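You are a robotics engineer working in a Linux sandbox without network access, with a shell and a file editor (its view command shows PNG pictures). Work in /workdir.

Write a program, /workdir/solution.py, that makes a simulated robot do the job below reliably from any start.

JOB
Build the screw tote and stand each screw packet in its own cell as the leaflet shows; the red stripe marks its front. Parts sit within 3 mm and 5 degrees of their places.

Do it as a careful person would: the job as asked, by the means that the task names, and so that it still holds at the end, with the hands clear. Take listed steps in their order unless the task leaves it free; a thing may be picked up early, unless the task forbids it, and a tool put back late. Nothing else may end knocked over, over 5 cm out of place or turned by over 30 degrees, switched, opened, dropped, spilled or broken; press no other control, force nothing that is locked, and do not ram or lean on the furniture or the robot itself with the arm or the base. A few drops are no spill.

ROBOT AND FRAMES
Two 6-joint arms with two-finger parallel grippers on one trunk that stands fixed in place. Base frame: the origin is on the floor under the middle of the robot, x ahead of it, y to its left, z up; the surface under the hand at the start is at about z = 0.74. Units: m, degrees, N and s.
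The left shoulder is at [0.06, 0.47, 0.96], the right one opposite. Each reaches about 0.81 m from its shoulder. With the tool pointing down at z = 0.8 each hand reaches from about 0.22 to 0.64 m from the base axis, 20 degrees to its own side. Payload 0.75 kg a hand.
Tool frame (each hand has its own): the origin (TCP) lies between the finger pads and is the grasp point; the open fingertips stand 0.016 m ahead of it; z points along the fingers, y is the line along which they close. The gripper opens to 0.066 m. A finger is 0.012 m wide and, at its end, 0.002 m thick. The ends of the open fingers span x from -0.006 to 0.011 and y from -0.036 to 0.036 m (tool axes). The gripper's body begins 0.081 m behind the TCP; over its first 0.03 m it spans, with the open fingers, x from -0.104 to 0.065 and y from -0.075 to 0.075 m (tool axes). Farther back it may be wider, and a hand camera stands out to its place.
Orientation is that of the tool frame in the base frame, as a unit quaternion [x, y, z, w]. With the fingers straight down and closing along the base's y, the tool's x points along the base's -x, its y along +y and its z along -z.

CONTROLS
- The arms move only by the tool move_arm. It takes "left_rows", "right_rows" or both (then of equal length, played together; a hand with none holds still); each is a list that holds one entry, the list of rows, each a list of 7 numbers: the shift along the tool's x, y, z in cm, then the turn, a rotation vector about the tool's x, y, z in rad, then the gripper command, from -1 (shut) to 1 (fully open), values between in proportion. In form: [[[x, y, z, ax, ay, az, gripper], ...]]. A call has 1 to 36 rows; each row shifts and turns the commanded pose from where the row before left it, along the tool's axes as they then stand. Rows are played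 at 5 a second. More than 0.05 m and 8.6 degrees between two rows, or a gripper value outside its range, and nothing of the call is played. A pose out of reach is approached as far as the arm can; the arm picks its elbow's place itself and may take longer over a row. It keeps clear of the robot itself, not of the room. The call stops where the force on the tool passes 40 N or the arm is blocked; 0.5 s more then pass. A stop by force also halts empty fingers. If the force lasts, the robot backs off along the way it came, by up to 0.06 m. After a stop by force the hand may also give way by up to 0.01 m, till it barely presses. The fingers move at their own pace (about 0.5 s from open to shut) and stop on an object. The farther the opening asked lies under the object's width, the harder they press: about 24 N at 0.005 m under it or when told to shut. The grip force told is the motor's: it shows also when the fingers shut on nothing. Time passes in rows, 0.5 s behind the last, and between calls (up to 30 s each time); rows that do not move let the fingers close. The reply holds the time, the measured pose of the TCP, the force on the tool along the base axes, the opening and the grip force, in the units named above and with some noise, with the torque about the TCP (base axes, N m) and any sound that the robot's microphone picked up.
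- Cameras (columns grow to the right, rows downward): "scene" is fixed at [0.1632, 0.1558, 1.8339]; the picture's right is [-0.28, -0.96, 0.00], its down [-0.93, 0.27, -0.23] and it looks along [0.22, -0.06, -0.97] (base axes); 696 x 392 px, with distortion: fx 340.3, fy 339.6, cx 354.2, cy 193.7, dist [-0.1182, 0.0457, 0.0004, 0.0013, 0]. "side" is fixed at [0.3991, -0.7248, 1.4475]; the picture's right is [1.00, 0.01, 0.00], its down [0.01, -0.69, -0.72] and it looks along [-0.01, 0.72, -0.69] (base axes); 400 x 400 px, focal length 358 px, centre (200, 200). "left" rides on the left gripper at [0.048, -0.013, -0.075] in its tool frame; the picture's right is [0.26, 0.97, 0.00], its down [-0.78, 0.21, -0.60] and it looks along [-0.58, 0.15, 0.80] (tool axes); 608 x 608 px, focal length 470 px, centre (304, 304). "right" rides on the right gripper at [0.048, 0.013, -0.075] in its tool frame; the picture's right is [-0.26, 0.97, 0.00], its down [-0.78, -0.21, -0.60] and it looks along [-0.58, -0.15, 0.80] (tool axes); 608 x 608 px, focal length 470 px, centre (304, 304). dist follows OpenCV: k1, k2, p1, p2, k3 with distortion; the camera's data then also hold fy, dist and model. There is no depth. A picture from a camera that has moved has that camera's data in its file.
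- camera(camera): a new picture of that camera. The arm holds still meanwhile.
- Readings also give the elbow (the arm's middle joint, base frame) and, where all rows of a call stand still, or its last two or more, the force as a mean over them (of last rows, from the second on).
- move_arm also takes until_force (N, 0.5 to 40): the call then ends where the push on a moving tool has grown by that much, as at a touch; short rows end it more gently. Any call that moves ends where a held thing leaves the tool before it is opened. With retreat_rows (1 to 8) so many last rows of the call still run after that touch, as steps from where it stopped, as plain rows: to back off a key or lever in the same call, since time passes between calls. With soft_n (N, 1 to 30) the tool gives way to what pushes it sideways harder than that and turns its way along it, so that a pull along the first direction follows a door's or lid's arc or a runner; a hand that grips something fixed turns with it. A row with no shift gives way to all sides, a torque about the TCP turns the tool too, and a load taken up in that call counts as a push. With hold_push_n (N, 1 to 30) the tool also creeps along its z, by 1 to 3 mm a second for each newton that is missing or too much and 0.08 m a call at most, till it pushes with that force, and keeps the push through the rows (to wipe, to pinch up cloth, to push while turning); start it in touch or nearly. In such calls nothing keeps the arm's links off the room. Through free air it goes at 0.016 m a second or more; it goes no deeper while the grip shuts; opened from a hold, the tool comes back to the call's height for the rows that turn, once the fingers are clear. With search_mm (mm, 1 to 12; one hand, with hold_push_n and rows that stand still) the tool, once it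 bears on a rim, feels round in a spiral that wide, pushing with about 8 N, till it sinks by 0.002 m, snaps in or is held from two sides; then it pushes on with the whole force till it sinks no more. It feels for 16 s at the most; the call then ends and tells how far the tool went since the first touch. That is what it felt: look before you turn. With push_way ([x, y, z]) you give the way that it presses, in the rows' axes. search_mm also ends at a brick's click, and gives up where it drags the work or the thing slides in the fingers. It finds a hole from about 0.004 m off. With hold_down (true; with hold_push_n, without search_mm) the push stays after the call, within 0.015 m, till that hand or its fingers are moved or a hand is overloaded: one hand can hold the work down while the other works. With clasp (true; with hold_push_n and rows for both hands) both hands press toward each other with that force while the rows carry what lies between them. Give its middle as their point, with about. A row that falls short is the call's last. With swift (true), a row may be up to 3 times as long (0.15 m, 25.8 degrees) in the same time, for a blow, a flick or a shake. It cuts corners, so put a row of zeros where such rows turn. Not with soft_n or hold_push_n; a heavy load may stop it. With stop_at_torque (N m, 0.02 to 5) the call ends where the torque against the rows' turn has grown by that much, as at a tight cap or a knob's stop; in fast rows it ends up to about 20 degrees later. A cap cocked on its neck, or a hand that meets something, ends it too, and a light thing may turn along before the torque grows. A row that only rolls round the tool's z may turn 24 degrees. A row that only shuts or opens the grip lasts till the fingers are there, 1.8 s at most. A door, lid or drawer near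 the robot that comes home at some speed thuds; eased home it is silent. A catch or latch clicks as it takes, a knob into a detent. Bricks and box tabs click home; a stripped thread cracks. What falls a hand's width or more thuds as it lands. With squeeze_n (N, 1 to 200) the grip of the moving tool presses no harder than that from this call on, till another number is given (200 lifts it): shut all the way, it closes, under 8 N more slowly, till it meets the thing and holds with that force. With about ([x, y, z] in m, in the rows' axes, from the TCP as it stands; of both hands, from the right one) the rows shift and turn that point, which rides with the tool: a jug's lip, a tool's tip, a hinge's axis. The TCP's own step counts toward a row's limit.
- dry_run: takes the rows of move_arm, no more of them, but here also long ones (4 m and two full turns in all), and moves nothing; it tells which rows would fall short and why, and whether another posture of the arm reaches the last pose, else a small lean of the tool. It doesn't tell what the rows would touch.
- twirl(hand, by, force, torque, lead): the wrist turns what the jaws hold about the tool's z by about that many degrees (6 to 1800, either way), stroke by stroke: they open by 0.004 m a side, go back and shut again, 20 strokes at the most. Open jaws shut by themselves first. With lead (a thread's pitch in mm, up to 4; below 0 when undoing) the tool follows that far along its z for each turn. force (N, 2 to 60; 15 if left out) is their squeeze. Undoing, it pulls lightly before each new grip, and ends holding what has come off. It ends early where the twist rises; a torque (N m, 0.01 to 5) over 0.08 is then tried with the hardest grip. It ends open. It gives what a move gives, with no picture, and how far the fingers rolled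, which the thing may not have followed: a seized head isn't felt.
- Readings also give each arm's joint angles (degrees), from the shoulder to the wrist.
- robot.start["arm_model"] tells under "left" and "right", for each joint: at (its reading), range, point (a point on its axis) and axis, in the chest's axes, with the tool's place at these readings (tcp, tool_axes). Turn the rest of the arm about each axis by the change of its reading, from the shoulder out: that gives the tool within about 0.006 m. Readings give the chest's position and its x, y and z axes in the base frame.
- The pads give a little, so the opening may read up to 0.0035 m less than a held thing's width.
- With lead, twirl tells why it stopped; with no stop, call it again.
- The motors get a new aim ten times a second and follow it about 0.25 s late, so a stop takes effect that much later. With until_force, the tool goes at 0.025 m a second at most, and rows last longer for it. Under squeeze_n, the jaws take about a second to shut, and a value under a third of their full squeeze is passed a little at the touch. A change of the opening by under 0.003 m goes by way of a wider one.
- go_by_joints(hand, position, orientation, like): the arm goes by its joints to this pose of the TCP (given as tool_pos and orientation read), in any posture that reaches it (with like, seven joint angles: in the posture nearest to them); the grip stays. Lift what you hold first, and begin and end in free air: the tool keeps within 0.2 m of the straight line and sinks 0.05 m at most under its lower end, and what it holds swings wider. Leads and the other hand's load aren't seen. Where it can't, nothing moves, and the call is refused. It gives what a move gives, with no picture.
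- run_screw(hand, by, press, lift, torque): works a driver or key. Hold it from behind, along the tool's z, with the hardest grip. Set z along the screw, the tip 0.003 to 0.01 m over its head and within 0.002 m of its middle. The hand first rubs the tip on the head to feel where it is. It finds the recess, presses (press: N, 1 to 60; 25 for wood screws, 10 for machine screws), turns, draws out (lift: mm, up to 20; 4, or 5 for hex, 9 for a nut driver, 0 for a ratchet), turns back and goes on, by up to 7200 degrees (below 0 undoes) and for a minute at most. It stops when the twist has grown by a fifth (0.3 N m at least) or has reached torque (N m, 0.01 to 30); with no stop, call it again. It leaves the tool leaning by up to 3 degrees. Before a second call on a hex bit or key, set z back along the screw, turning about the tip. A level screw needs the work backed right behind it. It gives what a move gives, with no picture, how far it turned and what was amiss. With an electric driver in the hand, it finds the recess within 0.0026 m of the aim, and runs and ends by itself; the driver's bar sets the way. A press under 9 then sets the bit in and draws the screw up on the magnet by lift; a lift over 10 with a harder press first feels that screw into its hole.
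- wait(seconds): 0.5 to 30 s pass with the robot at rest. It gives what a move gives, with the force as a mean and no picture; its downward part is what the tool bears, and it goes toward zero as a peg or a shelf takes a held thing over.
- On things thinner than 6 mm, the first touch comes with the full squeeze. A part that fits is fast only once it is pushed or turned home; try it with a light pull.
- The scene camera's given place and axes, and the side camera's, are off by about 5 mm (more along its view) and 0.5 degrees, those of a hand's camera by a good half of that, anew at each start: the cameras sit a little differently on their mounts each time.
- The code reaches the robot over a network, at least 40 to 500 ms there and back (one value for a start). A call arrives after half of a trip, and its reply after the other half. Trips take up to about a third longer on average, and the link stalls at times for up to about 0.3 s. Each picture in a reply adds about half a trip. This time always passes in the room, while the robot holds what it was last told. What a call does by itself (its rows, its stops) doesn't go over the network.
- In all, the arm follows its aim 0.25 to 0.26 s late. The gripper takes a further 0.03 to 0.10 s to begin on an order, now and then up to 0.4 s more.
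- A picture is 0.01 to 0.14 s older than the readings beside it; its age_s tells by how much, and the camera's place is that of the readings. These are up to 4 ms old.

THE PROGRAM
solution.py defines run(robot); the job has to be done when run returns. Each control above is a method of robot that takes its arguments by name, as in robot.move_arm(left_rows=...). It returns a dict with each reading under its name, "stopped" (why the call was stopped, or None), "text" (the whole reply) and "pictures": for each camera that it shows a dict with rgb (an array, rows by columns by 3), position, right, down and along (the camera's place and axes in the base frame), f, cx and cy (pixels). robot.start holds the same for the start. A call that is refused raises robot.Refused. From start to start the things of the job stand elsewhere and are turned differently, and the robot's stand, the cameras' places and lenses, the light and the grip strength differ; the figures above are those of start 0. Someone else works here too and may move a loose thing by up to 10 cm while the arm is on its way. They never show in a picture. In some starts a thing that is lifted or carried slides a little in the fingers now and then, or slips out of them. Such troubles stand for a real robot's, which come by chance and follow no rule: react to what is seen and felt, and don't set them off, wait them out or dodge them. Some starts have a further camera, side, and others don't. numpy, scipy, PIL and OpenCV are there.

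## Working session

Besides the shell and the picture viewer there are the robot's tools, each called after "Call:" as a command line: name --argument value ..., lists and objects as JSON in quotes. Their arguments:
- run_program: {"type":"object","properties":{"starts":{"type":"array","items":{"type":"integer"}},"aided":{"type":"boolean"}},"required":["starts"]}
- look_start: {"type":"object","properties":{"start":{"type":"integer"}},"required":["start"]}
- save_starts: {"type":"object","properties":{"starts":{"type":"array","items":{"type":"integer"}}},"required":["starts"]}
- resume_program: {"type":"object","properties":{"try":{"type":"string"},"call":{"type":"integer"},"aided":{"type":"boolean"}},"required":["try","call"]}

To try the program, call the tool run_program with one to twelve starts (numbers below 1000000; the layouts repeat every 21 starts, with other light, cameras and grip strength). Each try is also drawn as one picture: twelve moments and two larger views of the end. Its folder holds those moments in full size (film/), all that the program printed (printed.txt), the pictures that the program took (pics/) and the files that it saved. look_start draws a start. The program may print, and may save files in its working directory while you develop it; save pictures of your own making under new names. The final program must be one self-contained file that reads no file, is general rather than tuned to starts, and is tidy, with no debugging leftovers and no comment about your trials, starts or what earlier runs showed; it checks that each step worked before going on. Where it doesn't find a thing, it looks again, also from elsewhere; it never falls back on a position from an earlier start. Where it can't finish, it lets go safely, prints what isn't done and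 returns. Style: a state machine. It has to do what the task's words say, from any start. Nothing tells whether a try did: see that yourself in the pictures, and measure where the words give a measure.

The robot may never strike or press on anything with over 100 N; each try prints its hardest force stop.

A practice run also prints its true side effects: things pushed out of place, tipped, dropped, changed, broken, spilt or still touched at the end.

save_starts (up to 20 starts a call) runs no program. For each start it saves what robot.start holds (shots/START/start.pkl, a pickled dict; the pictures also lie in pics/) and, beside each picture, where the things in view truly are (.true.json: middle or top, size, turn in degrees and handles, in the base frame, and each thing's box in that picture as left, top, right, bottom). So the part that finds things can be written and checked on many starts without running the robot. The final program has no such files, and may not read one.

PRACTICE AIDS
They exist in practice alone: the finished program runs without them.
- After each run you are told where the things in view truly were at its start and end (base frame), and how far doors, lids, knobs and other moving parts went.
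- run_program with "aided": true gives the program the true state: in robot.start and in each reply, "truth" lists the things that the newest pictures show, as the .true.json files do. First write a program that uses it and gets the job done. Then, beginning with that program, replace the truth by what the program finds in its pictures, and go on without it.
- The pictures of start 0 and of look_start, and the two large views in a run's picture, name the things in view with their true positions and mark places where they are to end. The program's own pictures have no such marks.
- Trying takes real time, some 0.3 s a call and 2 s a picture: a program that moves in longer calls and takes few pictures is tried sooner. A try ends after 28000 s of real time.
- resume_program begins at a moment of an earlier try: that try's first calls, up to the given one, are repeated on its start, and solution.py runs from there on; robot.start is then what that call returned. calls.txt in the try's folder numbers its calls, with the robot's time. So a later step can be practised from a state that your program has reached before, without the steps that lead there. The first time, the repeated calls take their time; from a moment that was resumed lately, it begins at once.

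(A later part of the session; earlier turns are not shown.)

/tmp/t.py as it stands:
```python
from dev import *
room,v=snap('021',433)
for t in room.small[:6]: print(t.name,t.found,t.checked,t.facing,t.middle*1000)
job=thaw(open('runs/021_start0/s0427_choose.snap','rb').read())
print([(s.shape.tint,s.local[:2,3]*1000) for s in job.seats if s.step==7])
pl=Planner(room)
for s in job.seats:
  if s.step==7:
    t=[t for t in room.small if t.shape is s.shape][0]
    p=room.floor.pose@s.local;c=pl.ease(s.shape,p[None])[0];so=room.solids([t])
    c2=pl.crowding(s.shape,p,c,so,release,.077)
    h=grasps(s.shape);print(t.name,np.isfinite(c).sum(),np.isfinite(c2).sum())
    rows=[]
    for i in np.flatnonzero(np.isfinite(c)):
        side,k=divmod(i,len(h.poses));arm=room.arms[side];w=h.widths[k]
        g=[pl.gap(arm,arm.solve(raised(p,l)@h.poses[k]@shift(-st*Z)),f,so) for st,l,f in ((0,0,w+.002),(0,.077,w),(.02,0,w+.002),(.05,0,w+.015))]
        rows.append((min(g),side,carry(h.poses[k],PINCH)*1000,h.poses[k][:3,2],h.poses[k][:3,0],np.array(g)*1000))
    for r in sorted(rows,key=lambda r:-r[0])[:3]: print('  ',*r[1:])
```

```bash
cd /workdir && cat src/h_skills.py
```

```text
# ---------------------------------------------------------------------------------------------
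# Skills
# ---------------------------------------------------------------------------------------------

# How far a part's leading edge lies from its middle (mm; below zero for a hole), and its tilt (degrees).
LEADS = {'post': (7, 7, 6), 'rail': (0, -4.6, 8), 'handle': (103, 0, 2.5), 'packet': (0, 0, 0)}
# The way in: height over the rim and shift away from it (mm), and share of the tilt.
WAY_IN = ((3, 2.2, 1), (-3, 2.2, 1), (-6, -4, 1), (-8, 0, 0))
HANDLE_WAY_IN = ((3, 3, 1), (-4, 3, 1), (-6, -2.5, 1), (-9, -2, 0))
PUSH_STEP = .01     # in a slower push the tote judders, and the packets wander


class Hands:
    def __init__(self, room):
        self.room, self.planner = room, Planner(room)

    def reach(self, arm, joints):
        """Takes the arm to these joint angles if there is a free path."""
        path = self.planner.route(arm, joints) if self.planner.apart(arm, joints) > .045 else None
        if path is None and not arm.other.held and self.park(arm.other):
            path = self.planner.route(arm, joints)
        if path is not None:
            arm.follow(path, free=False)
            arm.sync()
        return path is not None

    def travel(self, arm, pose):
        if not self.reach(arm, arm.solve(pose)):
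            raise Trouble(f'the {arm.side} arm finds no free path')

    def park(self, arm, wide=False):
        """Takes the arm out of the way; says whether it had to move."""
        place, way = ([.2, .67, 1.05], 55) if wide else ([.27, .55, 1.0], 0)
        joints = arm.solve(shift(np.multiply(place, [1, arm.outward, 1])) @ about(2, way * DEG * arm.outward) @ DOWN)
        if arm.joints[0] * arm.outward > joints[0] * arm.outward - 3 * DEG and arm.tool.pose[2, 3] > .98:
            return False
        path = self.planner.route(arm, joints)
        if path is not None:
            arm.follow(path, free=False)
        return path is not None

    def aim(self, arms, points, distance, dislike, solids=None):
        """Points the camera of the better placed of the arms at the points."""
        barred = []

        def rate(sight, poses):
            near = sum(np.exp(-norm(poses[:, :3, 3] - place, axis=1) / .08) for place in barred)
            return dislike(sight, poses) + 8 * near

        for _ in range(4):
            options = [(*self.planner.viewpoint(arm, points, distance, rate, solids), arm) for arm in arms]
            joints, _, arm = min(options, key=lambda option: option[1])
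            if joints is None:
                break
            if self.reach(arm, joints):
                arm.set_grip(OPEN)
                return arm
            barred.append(arm.tool_at(joints)[:3, 3])
        raise Trouble('no hand finds a place to look from')

    def look_at(self, *aim):
        return self.room.look(self.aim(*aim))[0]

    def calibrate(self, arm):
        """Looks at the tote's floor in differing postures, which shows the arm's errors."""
        floor, seen, good = self.room.floor, [], 0

        def dislike(sight, poses):
            return sum(2.5 * np.exp(2 * (sight @ old_sight - 1)) + 2.5 * np.exp(poses[:, :3, 0] @ old_x - 1)
                       for old_sight, old_x in seen) + 4 * np.maximum(sight[:, 2] + (.6 if seen else .9), 0)

        while good < 4:
            view = self.look_at([arm], carry(floor.pose, FLOOR.edges[::8, 0]), .27, dislike)
            seen.append((unit(floor.middle - view.frame.pose[:3, 3]), arm.tool.pose[:3, 0]))
            if self.room.follow(view, [floor]).quality > GOOD_FIT:
                self.room.track(view, [floor])
                good += 1
            elif len(seen) - good > 2:
                self.room.lose(floor)
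                raise Missing(f'the {arm.side} camera does not find the floor of the tote')

    def inspect(self, thing):
        """Looks at a thing from close by until it is known how it stands."""
        room, seen = self.room, []

        def dislike(sight, _):
            across = np.abs(sight @ thing.pose[:3, :2]).min(1) * (thing.checked or thing.shape is not POST)
            return sum(2 * np.exp(3 * (sight @ old - 1)) for old in seen) + 12 * (sight[:, 2] + .75) ** 2 - 2 * across

        if thing.may_lean and not thing.checked:
            room.locate(self.look_round(thing), thing)
        for _ in range(4):
            if thing.facing_known if thing.checked else thing.may_lean:
                break
            view = self.look_at(room.arms, carry(thing.pose, thing.shape.paint), .13 + thing.shape.size, dislike,
                                room.solids([thing]))
            seen.append(unit(thing.middle - view.frame.pose[:3, 3]))
            room.track(view, [thing])
            room.confirm(view, thing)
        if not thing.checked:
            room.lose(thing)
            raise Missing(f'the {thing.name} is not where it was seen')

    def views_of(self, points, distance, solids):
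        """Pictures from above and then from ever other sides."""
        seen = []

        def dislike(sight, _):
            return sum(3 * np.exp(3 * (sight @ old - 1)) for old in seen) + 12 * (sight[:, 2] + (.75 if seen else 1.1)) ** 2

        while True:
            view = self.look_at(self.room.arms, points, distance, dislike, solids)
            seen.append(unit(points.mean(0) - view.frame.pose[:3, 3]))
            yield view

    def look_round(self, thing):
        """Pictures of the place where a thing has come down, each fixed in the room."""
        room, views = self.room, []
        points = thing.middle * [1, 1, 0] + grid((-.05, 0, .05), (-.05, 0, .05), [TABLE_Z + .025])
        for stand, view in zip(room.stands, self.views_of(points, .24 + thing.shape.size, room.solids([thing]))):
            thing.found = False
            room.track(view)
            thing.found = True
            stand.reset(None, view.frame.pose, spread(.4, .08))
            view.frame = stand
            views.append(view)
        return views

    def look_over_tote(self):
        """Pictures of the tote, each tied to its floor."""
        room, floor, views = self.room, self.room.floor, []
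        points = carry(floor.pose, grid((-POST_X, 0, POST_X), (-POST_Y, POST_Y), [POST_TOP]) * MM)
        frame = [thing for thing in room.family(floor) if thing.shape.kind != 'packet']
        for view in itertools.islice(self.views_of(points, .24, room.solids(room.family(floor))), len(room.stands) + 2):
            floor.loosen(spread((.5, .5, .1), (.1, .1, .3)))
            if room.follow(view, frame, NUDGED).quality > GOOD_FIT:
                stand = room.stands[len(views)]
                stand.reset(floor, inverse(floor.pose) @ view.frame.pose, spread(.1, .02))
                view.frame = stand
                views.append(view)
                if stand is room.stands[-1]:
                    return views
        floor.checked = False
        raise Trouble('the tote is not where it was seen')

    def pick(self, thing, move):
        room, arm = self.room, move.arm
        planned = thing.pose
        ready = planned @ move.grasp @ move.cant @ shift(-STAND_OFF * Z)
        spread_to = next((width for width in (OPEN, .05, .035) if width > move.width and
                          self.planner.gap(arm, arm.solve(ready), width, room.solids()) > .006), opening(thing.shape, move.width))
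        sweep = arm.solve(raised(planned @ move.grasp, np.array([0, .05])))
        if not arm.other.held and self.planner.apart(arm, sweep).min() < .05:
            self.park(arm.other)
        arm.set_grip(min(arm.grip, spread_to))
        self.travel(arm, ready)
        arm.set_grip(spread_to)
        view, = room.look(arm)
        room.track(view, [thing])
        if not room.confirm(view, thing) or np.any(np.abs(offset(planned, thing.pose)) > spread(6, 8)):
            raise Trouble(f'the {thing.name} has moved')
        goal = thing.pose @ move.grasp @ move.cant
        arm.set_grip(opening(thing.shape, move.width))
        arm.settle(goal @ shift(-STAND_OFF * Z), 2.5 * MM)
        for back, within in ((.022, 2 * MM), (0, .8 * MM)):
            arm.glide(goal @ shift(-back * Z), step=.006)
            arm.settle(goal @ shift(-back * Z), within)
        if norm(offset(arm.tool.pose, goal)[:3]) > 4 * MM:
            thing.checked = False
            raise Trouble(f'the fingers do not get around the {thing.name}')
        self.grip(thing, move)

    @staticmethod
    def grip(thing, move):
        arm = move.arm
        arm.set_grip(0)
        if not -4 * MM < arm.width - move.width < 2 * MM + .07 * move.width:
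            thing.checked = False
            raise Trouble(f'the fingers have not got the {thing.name}')
        arm.held, pinch = thing, arm.tool.pose @ shift(PINCH)
        thing.attach(arm.tool)
        thing.relabel(move.grasp @ move.cant @ inverse(move.grasp))
        thing.loosen(spread((.4, 1.5, .4), (2, .7, 2)), pinch)
        thing.pin(arm.tool, arm.tool.pose @ inverse(move.grasp), spread((50, .4, 50), (1.2, 50, 1)), pinch)
        thing.loosen(.5 * np.abs(offset(shift(PINCH), move.cant @ shift(PINCH))), pinch)

    def lift(self, arm):
        """Raises the held thing until it is clear of what it stood in."""
        poses = raised(arm.tool.pose, np.arange(.025, .1, .01))
        joints = arm.solve(poses)
        merit = np.minimum(self.planner.clearance(arm, joints, self.room.solids([arm.held])), .005)
        able = arm.leeway(joints) > -6 * DEG
        if able.any():
            arm.glide(poses[able][merit[able].argmax()], step=.006)

    def watch_load(self, arm, view):
        """Finds how the held thing lies in the fingers, where it may have slid."""
        pinch = arm.tool.pose @ shift(PINCH)
        arm.held.loosen(spread((.3, .1, .3), (.4, .4, .2)), pinch)
        slacks = [(spread((2, .2, 2), (1, 4, .5)), pinch), (spread((5, .4, 5), (3, 12, 2)), pinch),
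                  (spread((7, .4, 7), (2, 25, 2)), pinch)]
        return self.room.follow(view, [arm.held], slacks)

    def find_load(self, arm):
        """Looks at the held thing, if need be with the other hand's camera too."""
        thing, seen = arm.held, []
        view, = self.room.look(arm)
        self.room.track(view)

        def dislike(sight, _):
            return sum(2 * np.exp(4 * (sight @ old - 1)) for old in seen) - 3 * np.abs(sight @ arm.tool.pose[:3, 1])

        while self.watch_load(arm, view).quality < GOOD_FIT and len(seen) < 2:
            view = self.look_at([arm.other], carry(thing.pose, thing.shape.paint), .14 + 1.2 * thing.shape.size, dislike,
                                self.room.solids([thing]))
            seen.append(unit(thing.middle - view.frame.pose[:3, 3]))

    def take_over(self, move):
        """Brings the hands together, and has the empty one grip what the other holds."""
        giver = move.arm.other
        self.find_load(giver)
        self.park(move.arm)
        move.arm.set_grip(opening(giver.held.shape, move.width))
        if not self.reach(giver, self.planner.meeting(move)):
            raise Trouble(f'the {giver.side} arm finds no free path')
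        self.watch_load(giver, *self.room.look(giver))
        self.pick(giver.held, move)
        giver.held = None

    def withdraw(self, arm):
        """Takes the hand off a thing that the other one holds."""
        arm.set_grip(min(arm.width + .014, OPEN))
        self.back_off(arm)
        self.park(arm)

    def let_go(self, arm, width, parent=None):
        thing, arm.held = arm.held, None
        thing.attach(parent)
        arm.set_grip(width)
        self.back_off(arm)

    @staticmethod
    def back_off(arm):
        """Draws the open hand back; the slow start takes up the joints' slack, so that it does not swerve."""
        start, taut, near, far = arm.tool.pose @ shift(-np.outer([0, .001, .013, STAND_OFF], Z))
        try:
            arm.follow([*arm.line(taut, .0006, start), *arm.line(near, .0031, taut), *arm.line(far, .015, near)])
        except Stopped:
            arm.set_grip(min(arm.grip + .004, OPEN))
            arm.glide(far, step=.006)

    def touch_down(self, move):
        """Brings the held thing down on the table."""
        arm, thing = move.arm, move.arm.held
        self.travel(arm, raised(move.target, .025) @ inverse(thing.local))
        self.find_load(arm)
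        goal = move.target @ inverse(thing.local)
        arm.glide(raised(goal, .005), step=.007)
        arm.glide(raised(goal, -.001), step=.002, free=False)

    def put(self, move):
        thing = move.arm.held
        self.touch_down(move)
        self.let_go(move.arm, opening(thing.shape, move.width))
        self.room.rest(thing)

    def regrip(self, move):
        """Stands the held board on the table and takes it anew, with the fingers too near for it to fall."""
        arm, thing = move.arm, move.arm.held
        self.touch_down(self.planner.aside(move))
        arm.held = None
        thing.attach(None)
        arm.set_grip(move.width + 5 * MM)
        self.room.rest(thing)
        arm.glide(thing.pose @ move.grasp, step=.004)
        self.grip(thing, move._replace(cant=IDENTITY))
        self.lift(arm)

    def lower_and_let_go(self, arm):
        """Sets the held thing on whatever lies under it."""
        poses = raised(arm.tool.pose, -np.arange(0, .3, .003))
        touching = self.planner.clearance(arm, arm.solve(poses), self.room.solids([arm.held])) < .002
        arm.glide(poses[touching.argmax()], step=.006)
        self.let_go(arm, min(arm.width + .008, OPEN))

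    def drag_floor(self, stops):
        """Slides the floor along the table, with a fingertip in each of its slots."""
        floor, planner = self.room.floor, self.planner
        poses, solids = np.array([floor.pose, *stops]), self.room.solids([floor])
        costs = sum(planner.crowding(FLOOR, pose, cost, solids, opening, 0)
                    for pose, cost in zip(poses, planner.ease(FLOOR, poses)))
        if not np.isfinite(costs.min()):
            half = offset(floor.pose, stops[0]) / 2
            if norm(half[:3]) < .02:
                raise Trouble('no hand can draw the floor of the tote near')
            return self.drag_floor([floor.pose @ motion(half)])
        hold = grasps(FLOOR)
        side, index = divmod(costs.argmin(), len(hold.poses))
        arm = self.room.arms[side]
        self.pick(floor, Carry(arm, hold.poses[index], hold.widths[index], stops[-1], True))
        for stop in stops:
            arm.glide(stop @ inverse(floor.local), step=.008, free=False)
        self.let_go(arm, opening(FLOOR, hold.widths[index]))
        return self.room.rest(floor)

    def push_tote(self, way):
        """Pushes the tote along the table, with both fingertips against the rim of its floor."""
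        floor, solids = self.room.floor, self.room.solids()
        facing = floor.pose @ (IDENTITY if rotate(floor.pose, Y) @ way > 0 else HALF_TURN)
        across, ahead, _ = rotate(inverse(facing), way)
        contact = facing @ shift([-.085 * across / ahead, -.085, -.009]) @ about(2, math.pi / 2)
        options = []
        for arm, lean, roll in itertools.product(self.room.arms, np.arange(-10, 56, 5) * DEG, (0, math.pi)):
            tool = contact @ about(1, -lean) @ about(2, roll) @ DOWN @ shift(-FINGERTIP)
            poses = shift([-.012 * unit(way) + .03 * Z, -.012 * unit(way), way, way + .03 * unit(way)]) @ tool
            joints = arm.solve(poses)
            if self.planner.gap(arm, joints[:2], OPEN, solids).min() > .002:
                options.append((min(arm.leeway(joints).min(), .2) - .2 * abs(lean - 35 * DEG), arm, poses))
        merit, arm, (above, ready, end, _) = max(options, key=lambda option: option[0], default=(-1, None, [None] * 4))
        if merit < -.1:
            raise Trouble('no hand can push the tote')
        self.park(arm.other)
        self.travel(arm, above)
        arm.set_grip(OPEN)
        arm.glide(ready)
        arm.settle(ready)
        try:
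            shares = (1 - np.cos(np.linspace(0, math.pi, 3 + int(norm(way) / PUSH_STEP)))) / 2
            stroke = shift(np.outer(shares - 1, way + .008 * unit(way)) + .008 * unit(way)) @ end
            arm.follow([*arm.line(stroke[0], .005, ready), *arm.solve(stroke[1:])], free=False)
        finally:
            gone = max((arm.tool.pose - ready)[:3, 3] @ unit(way) - .012, 0)
            floor.reset(None, shift(gone * unit(way)) @ floor.pose, spread((10, 4, .1), (.1, .1, 6)))
            floor.checked = False
        start = arm.tool.pose
        arm.glide(shift(-.015 * unit(way) + .005 * Z) @ start, shift(-.04 * unit(way) + .05 * Z) @ start, free=False)


class Insertion:
    """Brings the held thing into its seat. The arms are less exact than the fits are tight, so the
    part is tilted, dipped into the opening with one edge, slid against the rim and righted."""

    def __init__(self, hands, move, seat):
        self.hands, self.room, self.planner, self.floor = hands, hands.room, hands.planner, hands.room.floor
        self.arm, self.thing, self.width, self.seat = move.arm, move.arm.held, move.width, seat
        self.watchers = [self.arm]
        *lead, tilt = LEADS.get(seat.shape.kind, (0, 3, 8))
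        self.lead, self.tilt = np.array(lead) * MM, tilt * DEG

    @property
    def place(self):
        return self.floor.pose @ self.seat.local

    @property
    def error(self):
        return offset(self.place, self.thing.pose)

    def tool_for(self, height, aside=(0, 0), way=(0, 0)):
        pivot = np.r_[-self.lead * way, self.seat.shape.corners[:, 2].min()]
        tilt = turn(self.tilt * np.cross(Z, np.sign(pivot)))
        return self.place @ shift(np.r_[aside, height] + pivot) @ tilt @ shift(-pivot) @ inverse(self.thing.local)

    def look(self, *arms):
        """Whether the floor and the held thing are both found."""
        floor = load = False
        for view in self.room.look(*arms):
            floor |= self.room.follow(view, self.room.family(self.floor), NUDGED).quality > GOOD_FIT
            load |= self.hands.watch_load(self.arm, view).quality > GOOD_FIT
        return floor and load

    def call_watcher(self):
        arm, shape = self.arm, self.seat.shape
        points = shape.edges[:, 0]
        points = carry(raised(self.place, self.seat.entry + .003), points[points[:, 2] < points[:, 2].min() + .02][::3])
        seated, entering = self.tool_for(0), self.tool_for(self.seat.entry, way=self.ways()[0])
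        arm.claims = arm.solve(np.array([entering, seated, seated @ shift(-STAND_OFF * Z)]))
        try:
            self.hands.aim([arm.other], points, .12 + 1.2 * shape.size, solids=self.room.solids([self.thing]),
                           dislike=lambda sight, _: 8 * (sight[:, 2] + .6) ** 2 + 2 * (sight @ self.place[:3, 0]) ** 2)
        finally:
            arm.claims = []
        self.watchers = [arm.other, arm]

    def ways(self):
        """The directions in which the part can be tilted, the best first."""
        ways = np.unique(grid((-1, 1), (-1, 1)) * (self.lead != 0), axis=0)
        joints = self.arm.solve(np.array([self.tool_for(self.seat.entry - .003, way=way) for way in ways]))
        gaps = self.planner.gap(self.arm, joints, self.width, self.room.solids([self.thing]))
        merit = np.minimum(gaps / .005, 1) + np.minimum(self.arm.leeway(joints) / (15 * DEG), 1)
        return ways[np.argsort(self.arm.tool_at(joints)[:, 2, 2] - merit)]

    def approach(self):
        arm = self.arm
        self.hands.travel(arm, self.tool_for(self.seat.entry + .018))
        self.thing.loosen(spread((1, 0, 1), (0, 1, 0)), arm.tool.pose @ shift(PINCH))
        if not self.look(arm) or self.thing.doubt(self.floor)[:2].max() > (.4 if self.tilt else .9) * MM:
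            self.call_watcher()
            if not self.look(arm.other):
                raise Trouble(f'the {self.thing.name} is not seen over the tote')
        joints = arm.solve(self.tool_for(0))
        if arm.leeway(joints) < -5 * DEG or self.planner.gap(arm, joints, self.width, self.room.solids([self.thing])) < -.003:
            raise Trouble(f'the {self.thing.name} has slid too far in the fingers')

    def enter(self, way):
        arm, entry = self.arm, self.seat.entry
        above, *onward = (self.tool_for(entry + height * MM, aside * MM * way, tilt * way)
                          for height, aside, tilt in (HANDLE_WAY_IN if self.seat.shape is HANDLE else WAY_IN))
        arm.glide(raised(above, .003), step=.006)
        arm.settle(above)
        arm.glide(*onward, step=.0018, free=False)
        self.look(*self.watchers)
        error = self.error
        return error[2] + abs(error[4]) * self.seat.shape.corners[:, 0].max() < entry - .003

    def lower(self):
        """Pushes the part down its guides, and pecks where it sticks."""
        stuck = False
        for _ in range(20):
            height, aside = self.error[2], RANDOM.normal(size=2) * .5 * MM * stuck
            goal = max(height - (.007 if stuck else .012), -.003)
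            self.arm.glide(*[self.tool_for(height + .002, aside)] * stuck, self.tool_for(goal, aside), step=.003, free=False)
            stuck = bool(self.error[2] > goal + .003)
            if goal < -.002 and self.error[2] < 1.5 * MM:
                return True
        return False

    def parting(self):
        """How wide the fingers leave the seated part: wider than they must, where there is room."""
        arm, solids = self.arm, self.room.solids([self.thing])
        least = release(self.seat.shape, max(arm.width, self.width - .5 * MM))
        widths = np.arange(least, self.width + 9 * MM, 1.7 * MM)
        gaps = np.array([self.planner.gap(arm, arm.joints, width, solids) for width in widths])
        return widths[gaps > np.clip(gaps[0] - .3 * MM, 0, .008)].max(initial=least)

    def finish(self):
        """Lowers the part and lets go if it sits right. One that has play is set down anew until it is centred."""
        arm, loose = self.arm, self.seat.shape.kind == 'packet'
        for within in (1.1, 1.1, 1.3, 1.5, 1.8, 2.2) if loose else (3,):
            if loose and self.error[2] < .003:
                arm.glide(raised(arm.tool.pose, .002), self.tool_for(.003), step=.002, free=False)
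                arm.settle(self.tool_for(.003))
            if not self.lower():
                break
            self.look(*self.watchers)
            error = np.abs(self.error)
            if norm(error[:2]) < within * MM and np.all(error < spread(1.6, (4, 1.5, 2.5)) + self.thing.doubt(self.floor)):
                self.seat.thing, self.thing.seat = self.thing, self.seat
                self.hands.let_go(arm, self.parting(), self.floor)
                self.thing.reset(self.floor, self.seat.local, spread((.5, .5, .3), 1))
                return True
        return False

    def run(self):
        if norm(self.error[:2]) < .012 and self.error[2] < self.seat.entry and norm(self.error[3:]) < .3 and self.finish():
            return
        self.hands.lift(self.arm)
        self.approach()
        for attempt in range(6):
            ways = self.ways()
            if self.enter(ways[attempt // 2 % len(ways)]) and self.finish():
                return
            self.arm.glide(raised(self.arm.tool.pose, self.seat.entry + .008 - self.error[2]), step=.004, free=False)
            if len(self.watchers) == 1:
                self.call_watcher()
            self.look(*self.watchers)
        raise Trouble(f'the {self.thing.name} does not go in')
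```

```bash
cd /workdir && python3 t.py && cat src/i_job.py
```

```text
# ---------------------------------------------------------------------------------------------
# The job
# ---------------------------------------------------------------------------------------------

MOST_SETBACKS, MOST_ROUNDS = 10, 30     # without headway


class Seat:
    """A place on the tote's floor, the step that fills it and the height from which it guides its part."""

    def __init__(self, step, shape, place, degrees, entry):
        self.step, self.shape, self.entry = step, shape, entry * MM
        self.local = shift(np.array(place) * MM) @ about(2, degrees * DEG)
        self.thing = None
        self.mended = 0

    def misfit(self):
        """How far the part is off its place, as a share of what the job allows."""
        middle = shift(self.shape.middle)
        error = offset(self.local @ middle, self.thing.local @ middle)
        return max(norm(error[:3]) / (3 * MM), norm(error[3:]) / (5 * DEG))


def frame_seats():
    seats = [Seat(2, POST, (x * POST_X, y * POST_Y, 0), 90 * i, TENON)
             for i, (x, y) in enumerate(((-1, -1), (1, -1), (1, 1), (-1, 1)))]
    for side in (-1, 1):
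        seats += [Seat(3, DIVIDER, (side * SLOT_X, 0, -SLOT_DEPTH), 90, SLOT_DEPTH),
                  Seat(4, SHORT_WALL, (side * POST_X, 0, 0), 90, POST_TOP),
                  Seat(4, LONG_WALL, (0, side * POST_Y, 0), 0, POST_TOP),
                  Seat(6, RAIL, (side * POST_X, 0, POST_TOP), 90, PEG_TOP - POST_TOP)]
    return seats + [Seat(5, HANDLE, (0, 0, 0), 0, 44)]


def read_plan(view):
    """The cell (column, row) of each colour in the leaflet's view from above, or None.
    Row -1 is next to the red stripe."""
    def patches(colour):
        mask = cv2.morphologyEx(view.tint(colour).astype(np.uint8), cv2.MORPH_OPEN, np.ones((4, 4), np.uint8))
        _, _, stats, middles = cv2.connectedComponentsWithStats(mask)
        return sorted((p for p in zip(stats[1:, 4], middles[1:]) if 60 < p[0] < 6000), key=lambda p: -p[0])[:6]

    cells, known, options = grid((-1, 0, 1), (-1, 1), [1]), ('red', 'green', 'blue', 'purple'), []
    for four in itertools.product(*map(patches, known)):
        areas, middles = np.array([p[0] for p in four]), np.array([p[1] for p in four])
        if areas.max() > 2 * areas.min() or np.ptp(middles, axis=0).max() > 5 * math.sqrt(areas.mean()):
            continue
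        for order in map(list, itertools.permutations(range(6), 4)):
            lattice = np.linalg.lstsq(cells[order], middles, None)[0]
            error = np.abs(cells[order] @ lattice - middles).max() / math.sqrt(areas.mean())
            stripe = view.tint('red')[view.index(grid((-.5, 0, .5), np.linspace(-3, -2.3, 8), [1]) @ lattice)]
            if error < .12 and .6 < -np.linalg.det(lattice[:2]) / areas.mean() < 1.5 and stripe.reshape(3, 8).any(1).all():
                rest = sorted(set(range(6)) - set(order), key=lambda i: view.hue[view.index(cells[i] @ lattice)])
                orange, yellow = (view.hue[view.index(cells[i] @ lattice)] for i in rest)
                if view.shows(cells @ lattice).all() and 10 < orange < 35 < yellow < 70:
                    options.append((error, dict(zip(known + ('orange', 'yellow'), cells[order + rest, :2].tolist()))))
    return min(options, key=lambda option: option[0])[1] if options else None


class Job:
    """The state machine. Each state is a method that returns the next one."""

    def __init__(self, robot):
        self.room = Room(robot)
        self.hands = Hands(self.room)
        self.planner = self.hands.planner
        self.seats = frame_seats()
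        self.holder_home = self.sites = None
        self.thing = self.move = self.goals = None
        self.calibrated = self.plan_read = self.stock_taken = self.floor_near = self.unverified = self.abandoned = False
        self.setbacks = self.rounds = 0     # since the last headway
        self.milestones = set()
        self.state = self.survey

    def run(self):
        while self.state:
            try:
                self.state = self.state()
            except (Trouble, self.room.robot.Refused) as trouble:
                print(f'Setback: {trouble}.')
                self.state = self.after_setback()

    def after_setback(self):
        self.setbacks += 1
        self.planner.whim = .5 * (self.setbacks - 1)
        if self.setbacks > MOST_SETBACKS:
            if self.abandoned:
                return self.finish
            self.abandoned = True
            self.headway('abandoned')
        return self.recover

    def headway(self, milestone):
        if milestone not in self.milestones:
            self.milestones.add(milestone)
            self.setbacks = self.rounds = self.planner.whim = 0

    @property
    def due(self):
        """The open seats of the leaflet's first unfinished step."""
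        open_seats = [seat for seat in self.seats if not seat.thing]
        return [seat for seat in open_seats if seat.step == min(seat.step for seat in open_seats)]

    def decide(self):
        room = self.room
        self.rounds += 1
        if self.rounds > MOST_ROUNDS:
            raise Trouble('the work makes no headway')
        if self.abandoned:
            return self.tidy
        if not self.calibrated:
            return self.calibrate if room.floor.found else self.survey
        if not self.plan_read:
            return self.read_leaflet
        if not self.stock_taken:
            return self.take_stock
        if not room.floor.found:
            return self.search
        if self.unverified:
            return self.verify
        if not self.due:
            return self.tidy
        return self.choose if self.floor_near else self.make_room

    def survey(self):
        room = self.room
        for arm in room.arms:
            self.hands.park(arm, wide=True)
        view = room.overview()
        if not room.leaflet:
            room.map_table(view)
        for thing in room.things:
            if not thing.found and not thing.parent and room.discover(view, thing) and thing in (room.floor, room.rack):
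                room.follow(view, room.family(thing))
        if not (room.floor.found or self.calibrated):
            raise Trouble('the floor of the tote is not in view')
        return self.decide

    def calibrate(self):
        for arm in self.room.arms:
            self.hands.park(arm.other)
            self.hands.calibrate(arm)
        self.calibrated = True
        return self.decide

    def read_leaflet(self):
        shape, pose = self.room.leaflet
        points = carry(pose, grid(shape.boxes[0, 1, 0] * np.array([.25, .45, .65]), [-.004], (.04, .08)))
        seen = []

        def dislike(sight, _):
            return 4 * (1 - sight @ rotate(pose, unit(Y - .6 * Z))) + sum(2 * np.exp(8 * (sight @ old - 1)) for old in seen)

        for _ in range(5):
            view = self.hands.look_at(self.room.arms, points, .27, dislike)
            seen.append(unit(points.mean(0) - view.frame.pose[:3, 3]))
            self.room.track(view)
            plan = read_plan(view)
            if plan:
                # The middle cells come first, while the fingers still have room beside them.
                self.seats += [Seat(7 + abs(column), PACKETS[colour], (column * CELL_X, row * CELL_Y, 0), 0, 62)
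                               for colour, (column, row) in plan.items()]
                self.plan_read = True
                return self.decide
        raise Trouble('the plan on the leaflet cannot be read')

    def take_stock(self):
        """Makes sure of every thing from close by, before the hands go down among them."""
        room = self.room
        unseen = [thing for thing in room.present if not (thing.checked or thing.parent)]
        if unseen:
            self.hands.inspect(max(unseen, key=lambda thing: thing.middle[1]))
            return self.decide
        self.stock_taken = True
        self.headway('stock')
        return self.decide if room.present == room.things else self.search

    def search(self):
        """Looks for what is missing: from overhead, then with the hands' cameras all over the table."""
        room = self.room
        missing = [thing for thing in room.things if not thing.found and not thing.parent]
        spots = [thing.middle * [1, 1, 0] + TABLE_Z * Z for thing in missing if thing.astray]
        spots += list(grid(room.table[0, 0] + np.array([.12, .33]), room.table[:, 1].mean() + np.linspace(-.5, .5, 5), [TABLE_Z]))
        self.survey()
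        for spot in spots:
            for thing in missing:
                if thing.found:
                    with contextlib.suppress(Missing):
                        self.hands.inspect(thing)
            if all(thing.found for thing in missing):
                return self.decide
            view = self.hands.look_at(room.arms, spot + grid((-.08, 0, .08), (-.08, 0, .08), [.02]), .3,
                                      lambda sight, _: 4 * (1 + sight[:, 2]))
            room.track(view)
            for thing in missing:
                if not thing.found:
                    room.discover(view, thing)
        room.phantoms.clear()
        raise Trouble('not found: ' + ', '.join(thing.name for thing in missing if not thing.checked))

    def awkwardness(self, site):
        """How hard it is for the arms to fill the seats of a floor at this site."""
        total = 0
        for seat in self.seats:
            shape = seat.shape
            costs = self.planner.ease(shape, np.array([thing.pose for thing in self.room.things if thing.shape is shape]))
            costs += self.planner.ease(shape, site @ seat.local @ shape.symmetries).min(0)
            total += min(costs.min(), 8 if shape in BOARDS else 4)
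            if shape.kind == 'packet':      # beside the handle, only a hand that points straight down has room
                span = min(norm((site @ seat.local)[:2, 3] - arm.shoulder[:2]) for arm in self.room.arms)
                total += 500 * max(span - .575, 0)
        return total

    def floor_way(self):
        """The stops on the floor's way to a site between the arms, and the poses that it sweeps."""
        room, start = self.room, self.room.floor.pose
        rack = Solids.of(room.family(room.rack))
        if self.sites is None:
            places = grid([max(.338, room.table[0, 0] + .078)], np.arange(-.12, .121, .01), [start[2, 3]])
            self.sites = sorted(shift(places) @ about(2, math.copysign(math.pi / 2, heading(start))),
                                key=lambda site: self.awkwardness(site) + 40 * abs(site[1, 3]))
        for site in self.sites:
            for stops in ([site], [shift((start - site)[0, 3] * .8 * X) @ site, site]):
                swept = np.concatenate([a @ motion(np.linspace(0, 1, 9)[1:, None] * offset(a, b))
                                        for a, b in itertools.pairwise([start, *stops])])
                gaps = [rack.distance(carry(pose, FLOOR.edges[:, 0])).min() for pose in (start, *swept)]
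                if gaps[-1] > .03 and min(gaps) > min(gaps[0] - .003, .02):
                    return stops, swept
        raise Trouble('there is no site for the tote between the arms')

    def make_room(self):
        """Sets aside what stands between the floor and the site, where both hands reach every seat."""
        room = self.room
        if self.holder_home is None and room.holder.found:
            self.holder_home = room.holder.pose
        self.hands.inspect(room.floor)
        room.review()
        stops, swept = self.floor_way()
        reserved = [(FLOOR, pose) for pose in swept]
        way, site = Solids(reserved[2:]), Solids(reserved[-1:])
        for thing in room.small[::-1] + [room.holder]:
            points = carry(thing.pose, thing.shape.edges[:, 0]) * [1, 1, 0] + TABLE_Z * Z
            in_holder = thing.shape is POST and Solids.of([room.holder]).distance(points).min() <= 0
            if thing.found and (in_holder or way.distance(points).min() < .015 or site.distance(points).min() < .03):
                self.hands.inspect(thing)
                goals, costs = self.planner.places(thing, [level(thing.pose)], reserved, lambda spots: (
                    norm(spots - thing.middle, axis=1) + 10 * (.12 - site.distance(spots, .12)) +
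                    10 * self.planner.remoteness(spots)), 30)
                self.thing, self.move, self.goals = thing, self.planner.carry(thing, goals, costs, reserved=reserved), None
                return self.pick
        self.hands.drag_floor(stops)
        self.floor_near = norm(offset(stops[-1], room.floor.pose)[:3]) < .015
        if self.floor_near:
            self.headway('floor')
        return self.decide

    def choose(self):
        """Picks the next part in the leaflet's order and plans its move."""
        room = self.room
        due = self.due
        room.review()
        loose = [thing for thing in room.present if not thing.seat and any(seat.shape is thing.shape for seat in due)]
        if len(loose) < len(due) and not (loose and self.setbacks > 2):
            return self.search
        thing = self.thing if self.thing in loose else min(loose, key=lambda t: norm(t.middle - room.floor.middle))
        self.hands.inspect(room.floor)
        self.hands.inspect(thing)
        self.goals = [seat for seat in due if seat.shape is thing.shape]
        goals = np.concatenate([room.floor.pose @ seat.local @ thing.shape.symmetries for seat in self.goals])
        self.thing, rise = thing, self.goals[0].entry + .015
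        plans = [functools.partial(self.planner.carry, direct=thing.shape in BOARDS), self.planner.relay, self.planner.carry]
        for plan in plans[::-1 if self.setbacks > 5 else 1]:
            with contextlib.suppress(Trouble):
                self.move = plan(thing, goals, rise=rise)
                return self.pick
        raise Trouble(f'no way is found to seat the {thing.name}')

    def pick(self):
        self.hands.pick(self.thing, self.move)
        if self.thing.seat:
            self.thing.seat.thing = self.thing.seat = None
        return self.carry_on

    def carry_on(self):
        if self.move.onward:
            return self.hand_over
        return self.insert if self.goals and self.move.final else self.set_down

    def hand_over(self):
        giver = self.move.arm
        self.hands.lift(giver)
        self.hands.take_over(self.move.onward)
        self.move = self.move.onward
        self.hands.withdraw(giver)
        return self.carry_on

    def set_down(self):
        self.hands.lift(self.move.arm)
        self.hands.put(self.move)
        return self.decide

    def regrip(self):
        self.hands.lift(self.move.arm)
        self.hands.regrip(self.move)
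        return self.insert

    def insert(self):
        floor, thing, move = self.room.floor, self.thing, self.move
        target = carry(inverse(floor.pose) @ move.target, thing.shape.middle)
        seat = min(self.goals, key=lambda seat: norm(seat.local[:2, 3] - target[:2]))
        place = floor.pose @ seat.local
        symmetry = inverse(thing.shape.nearest(place, move.target)) @ place
        thing.relabel(symmetry)
        self.move = move._replace(grasp=inverse(symmetry) @ move.grasp, target=place)
        Insertion(self.hands, self.move, seat).run()
        self.unverified = all(other.step != seat.step for other in self.due)
        self.headway((sum(not seat.thing for seat in self.seats), sum(seat.mended for seat in self.seats)))
        return self.decide

    def verify(self):
        """Looks the tote over after each of the leaflet's steps, and mends what is off its place."""
        room = self.room
        self.hands.inspect(room.floor)
        views = self.hands.look_over_tote()
        for seat in self.seats:
            if seat.thing and not room.audit(views, seat.thing):
                room.lose(seat.thing)
                seat.thing.seat = seat.thing = None
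        for seat in sorted(self.seats, key=lambda seat: seat.step):
            if seat.thing and seat.mended < 3 and seat.misfit() > (.65 if seat.shape.kind == 'packet' else .85) + .1 * seat.mended:
                seat.mended += 1
                self.thing, self.goals = seat.thing, [seat]
                with contextlib.suppress(Trouble):
                    self.move = self.planner.carry(seat.thing, (room.floor.pose @ seat.local)[None], rise=.005, direct=True)
                    return self.pick
        self.unverified = False
        return self.decide

    def recover(self):
        """Empties the hands after a setback and takes them clear."""
        room = self.room
        self.stock_taken &= self.setbacks > 3
        for arm in sorted(room.arms, key=lambda arm: bool(arm.held)):
            thing = arm.held
            self.unverified |= bool(thing) and len(room.family(room.floor)) > 1 and norm(thing.middle - room.floor.middle) < .2
            if thing and arm.width < .5 * self.move.width:
                thing.attach(None)
                thing.astray, thing.checked, arm.held = True, False, None
            elif thing is room.floor:
                self.hands.let_go(arm, opening(FLOOR, self.move.width))
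                room.rest(thing)
                thing.checked = False
            elif thing and thing.shape in BOARDS and self.move.final and self.setbacks % 3:
                return self.regrip      # a board that is let go on its edge may fall flat
            elif thing:
                self.move = self.planner.aside(self.move)
                return self.set_down
            if self.planner.gap(arm, arm.joints, arm.width, room.solids([thing])) < .012:
                arm.set_grip(max(arm.grip, min(arm.width + .008, OPEN)))
                self.hands.back_off(arm)
            if arm.other.held and self.planner.apart(arm, arm.joints) < .06:
                self.hands.park(arm)
        return self.decide

    def tidy(self):
        """Puts the posts' holder back where it stood, and first pushes the tote off that place."""
        room, holder, home = self.room, self.room.holder, self.holder_home
        if home is None:
            return self.finish
        if not (holder.found and room.floor.found):
            return self.search
        self.hands.inspect(holder)
        if np.all(np.abs(offset(home, holder.pose)) < spread(28, 15)):
            return self.finish
        self.hands.inspect(room.floor)
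        shifts = grid((-.018, 0, .018), (-.018, 0, .018), [0])
        goals, tote = shift(shifts) @ home, room.family(room.floor)
        outlines = carry(goals, HOLDER.edges[:, 0])

        def gaps(solids, way=0):
            return solids.distance(outlines - way).min(1)

        free = (gaps(room.solids([holder, *tote])) > .004) & (room.inside_table(outlines).min(1) > 0)
        if (free & (gaps(Solids.of(tote)) > .018)).any():
            free &= gaps(Solids.of(tote)) > .018
            self.thing, self.goals = holder, None
            self.move = self.planner.carry(holder, goals[free], 50 * norm(shifts[free], axis=1))
            return self.pick
        others, rim = room.solids(tote), carry(room.floor.pose, FLOOR.edges[:, 0])
        pushes = sorted(grid(np.arange(.02, .3, .01), np.arange(-30, 31, 10) * DEG), key=lambda p: p[0] + .2 * abs(p[1]))
        for (behind, ahead), (length, angle) in itertools.product(((.04, .03), (.025, .015), (.02, .003)), pushes):
            way = length * rotate(about(2, angle), X)
            if ((free & (gaps(Solids.of(tote[:1]), way) > behind)).any() and
                    min(others.distance(rim + share * way).min() for share in (.25, .5, .75, 1)) > ahead):
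                self.unverified = True
                self.hands.push_tote(way / math.ceil(length / .11))
                return self.decide
        raise Trouble('there is no room to put the holder back')

    def finish(self):
        """Lets go, takes the hands clear and tells what is not done."""
        for arm in self.room.arms:
            with contextlib.suppress(Trouble, self.room.robot.Refused):
                if arm.held:
                    self.hands.lower_and_let_go(arm)
                self.hands.park(arm)
        undone = [seat.shape.name for seat in self.seats if not seat.thing or seat.misfit() > 1.2] + ['packets'] * (not self.plan_read)
        if self.holder_home is not None and norm(offset(self.holder_home, self.room.holder.pose)[:3]) > .045:
            undone.append('holder of the posts')
        print('Not done, not in place: ' + ', '.join(undone) if undone else 'The tote is built and filled.')
        return None


def run(robot):
    Job(robot).run()
```

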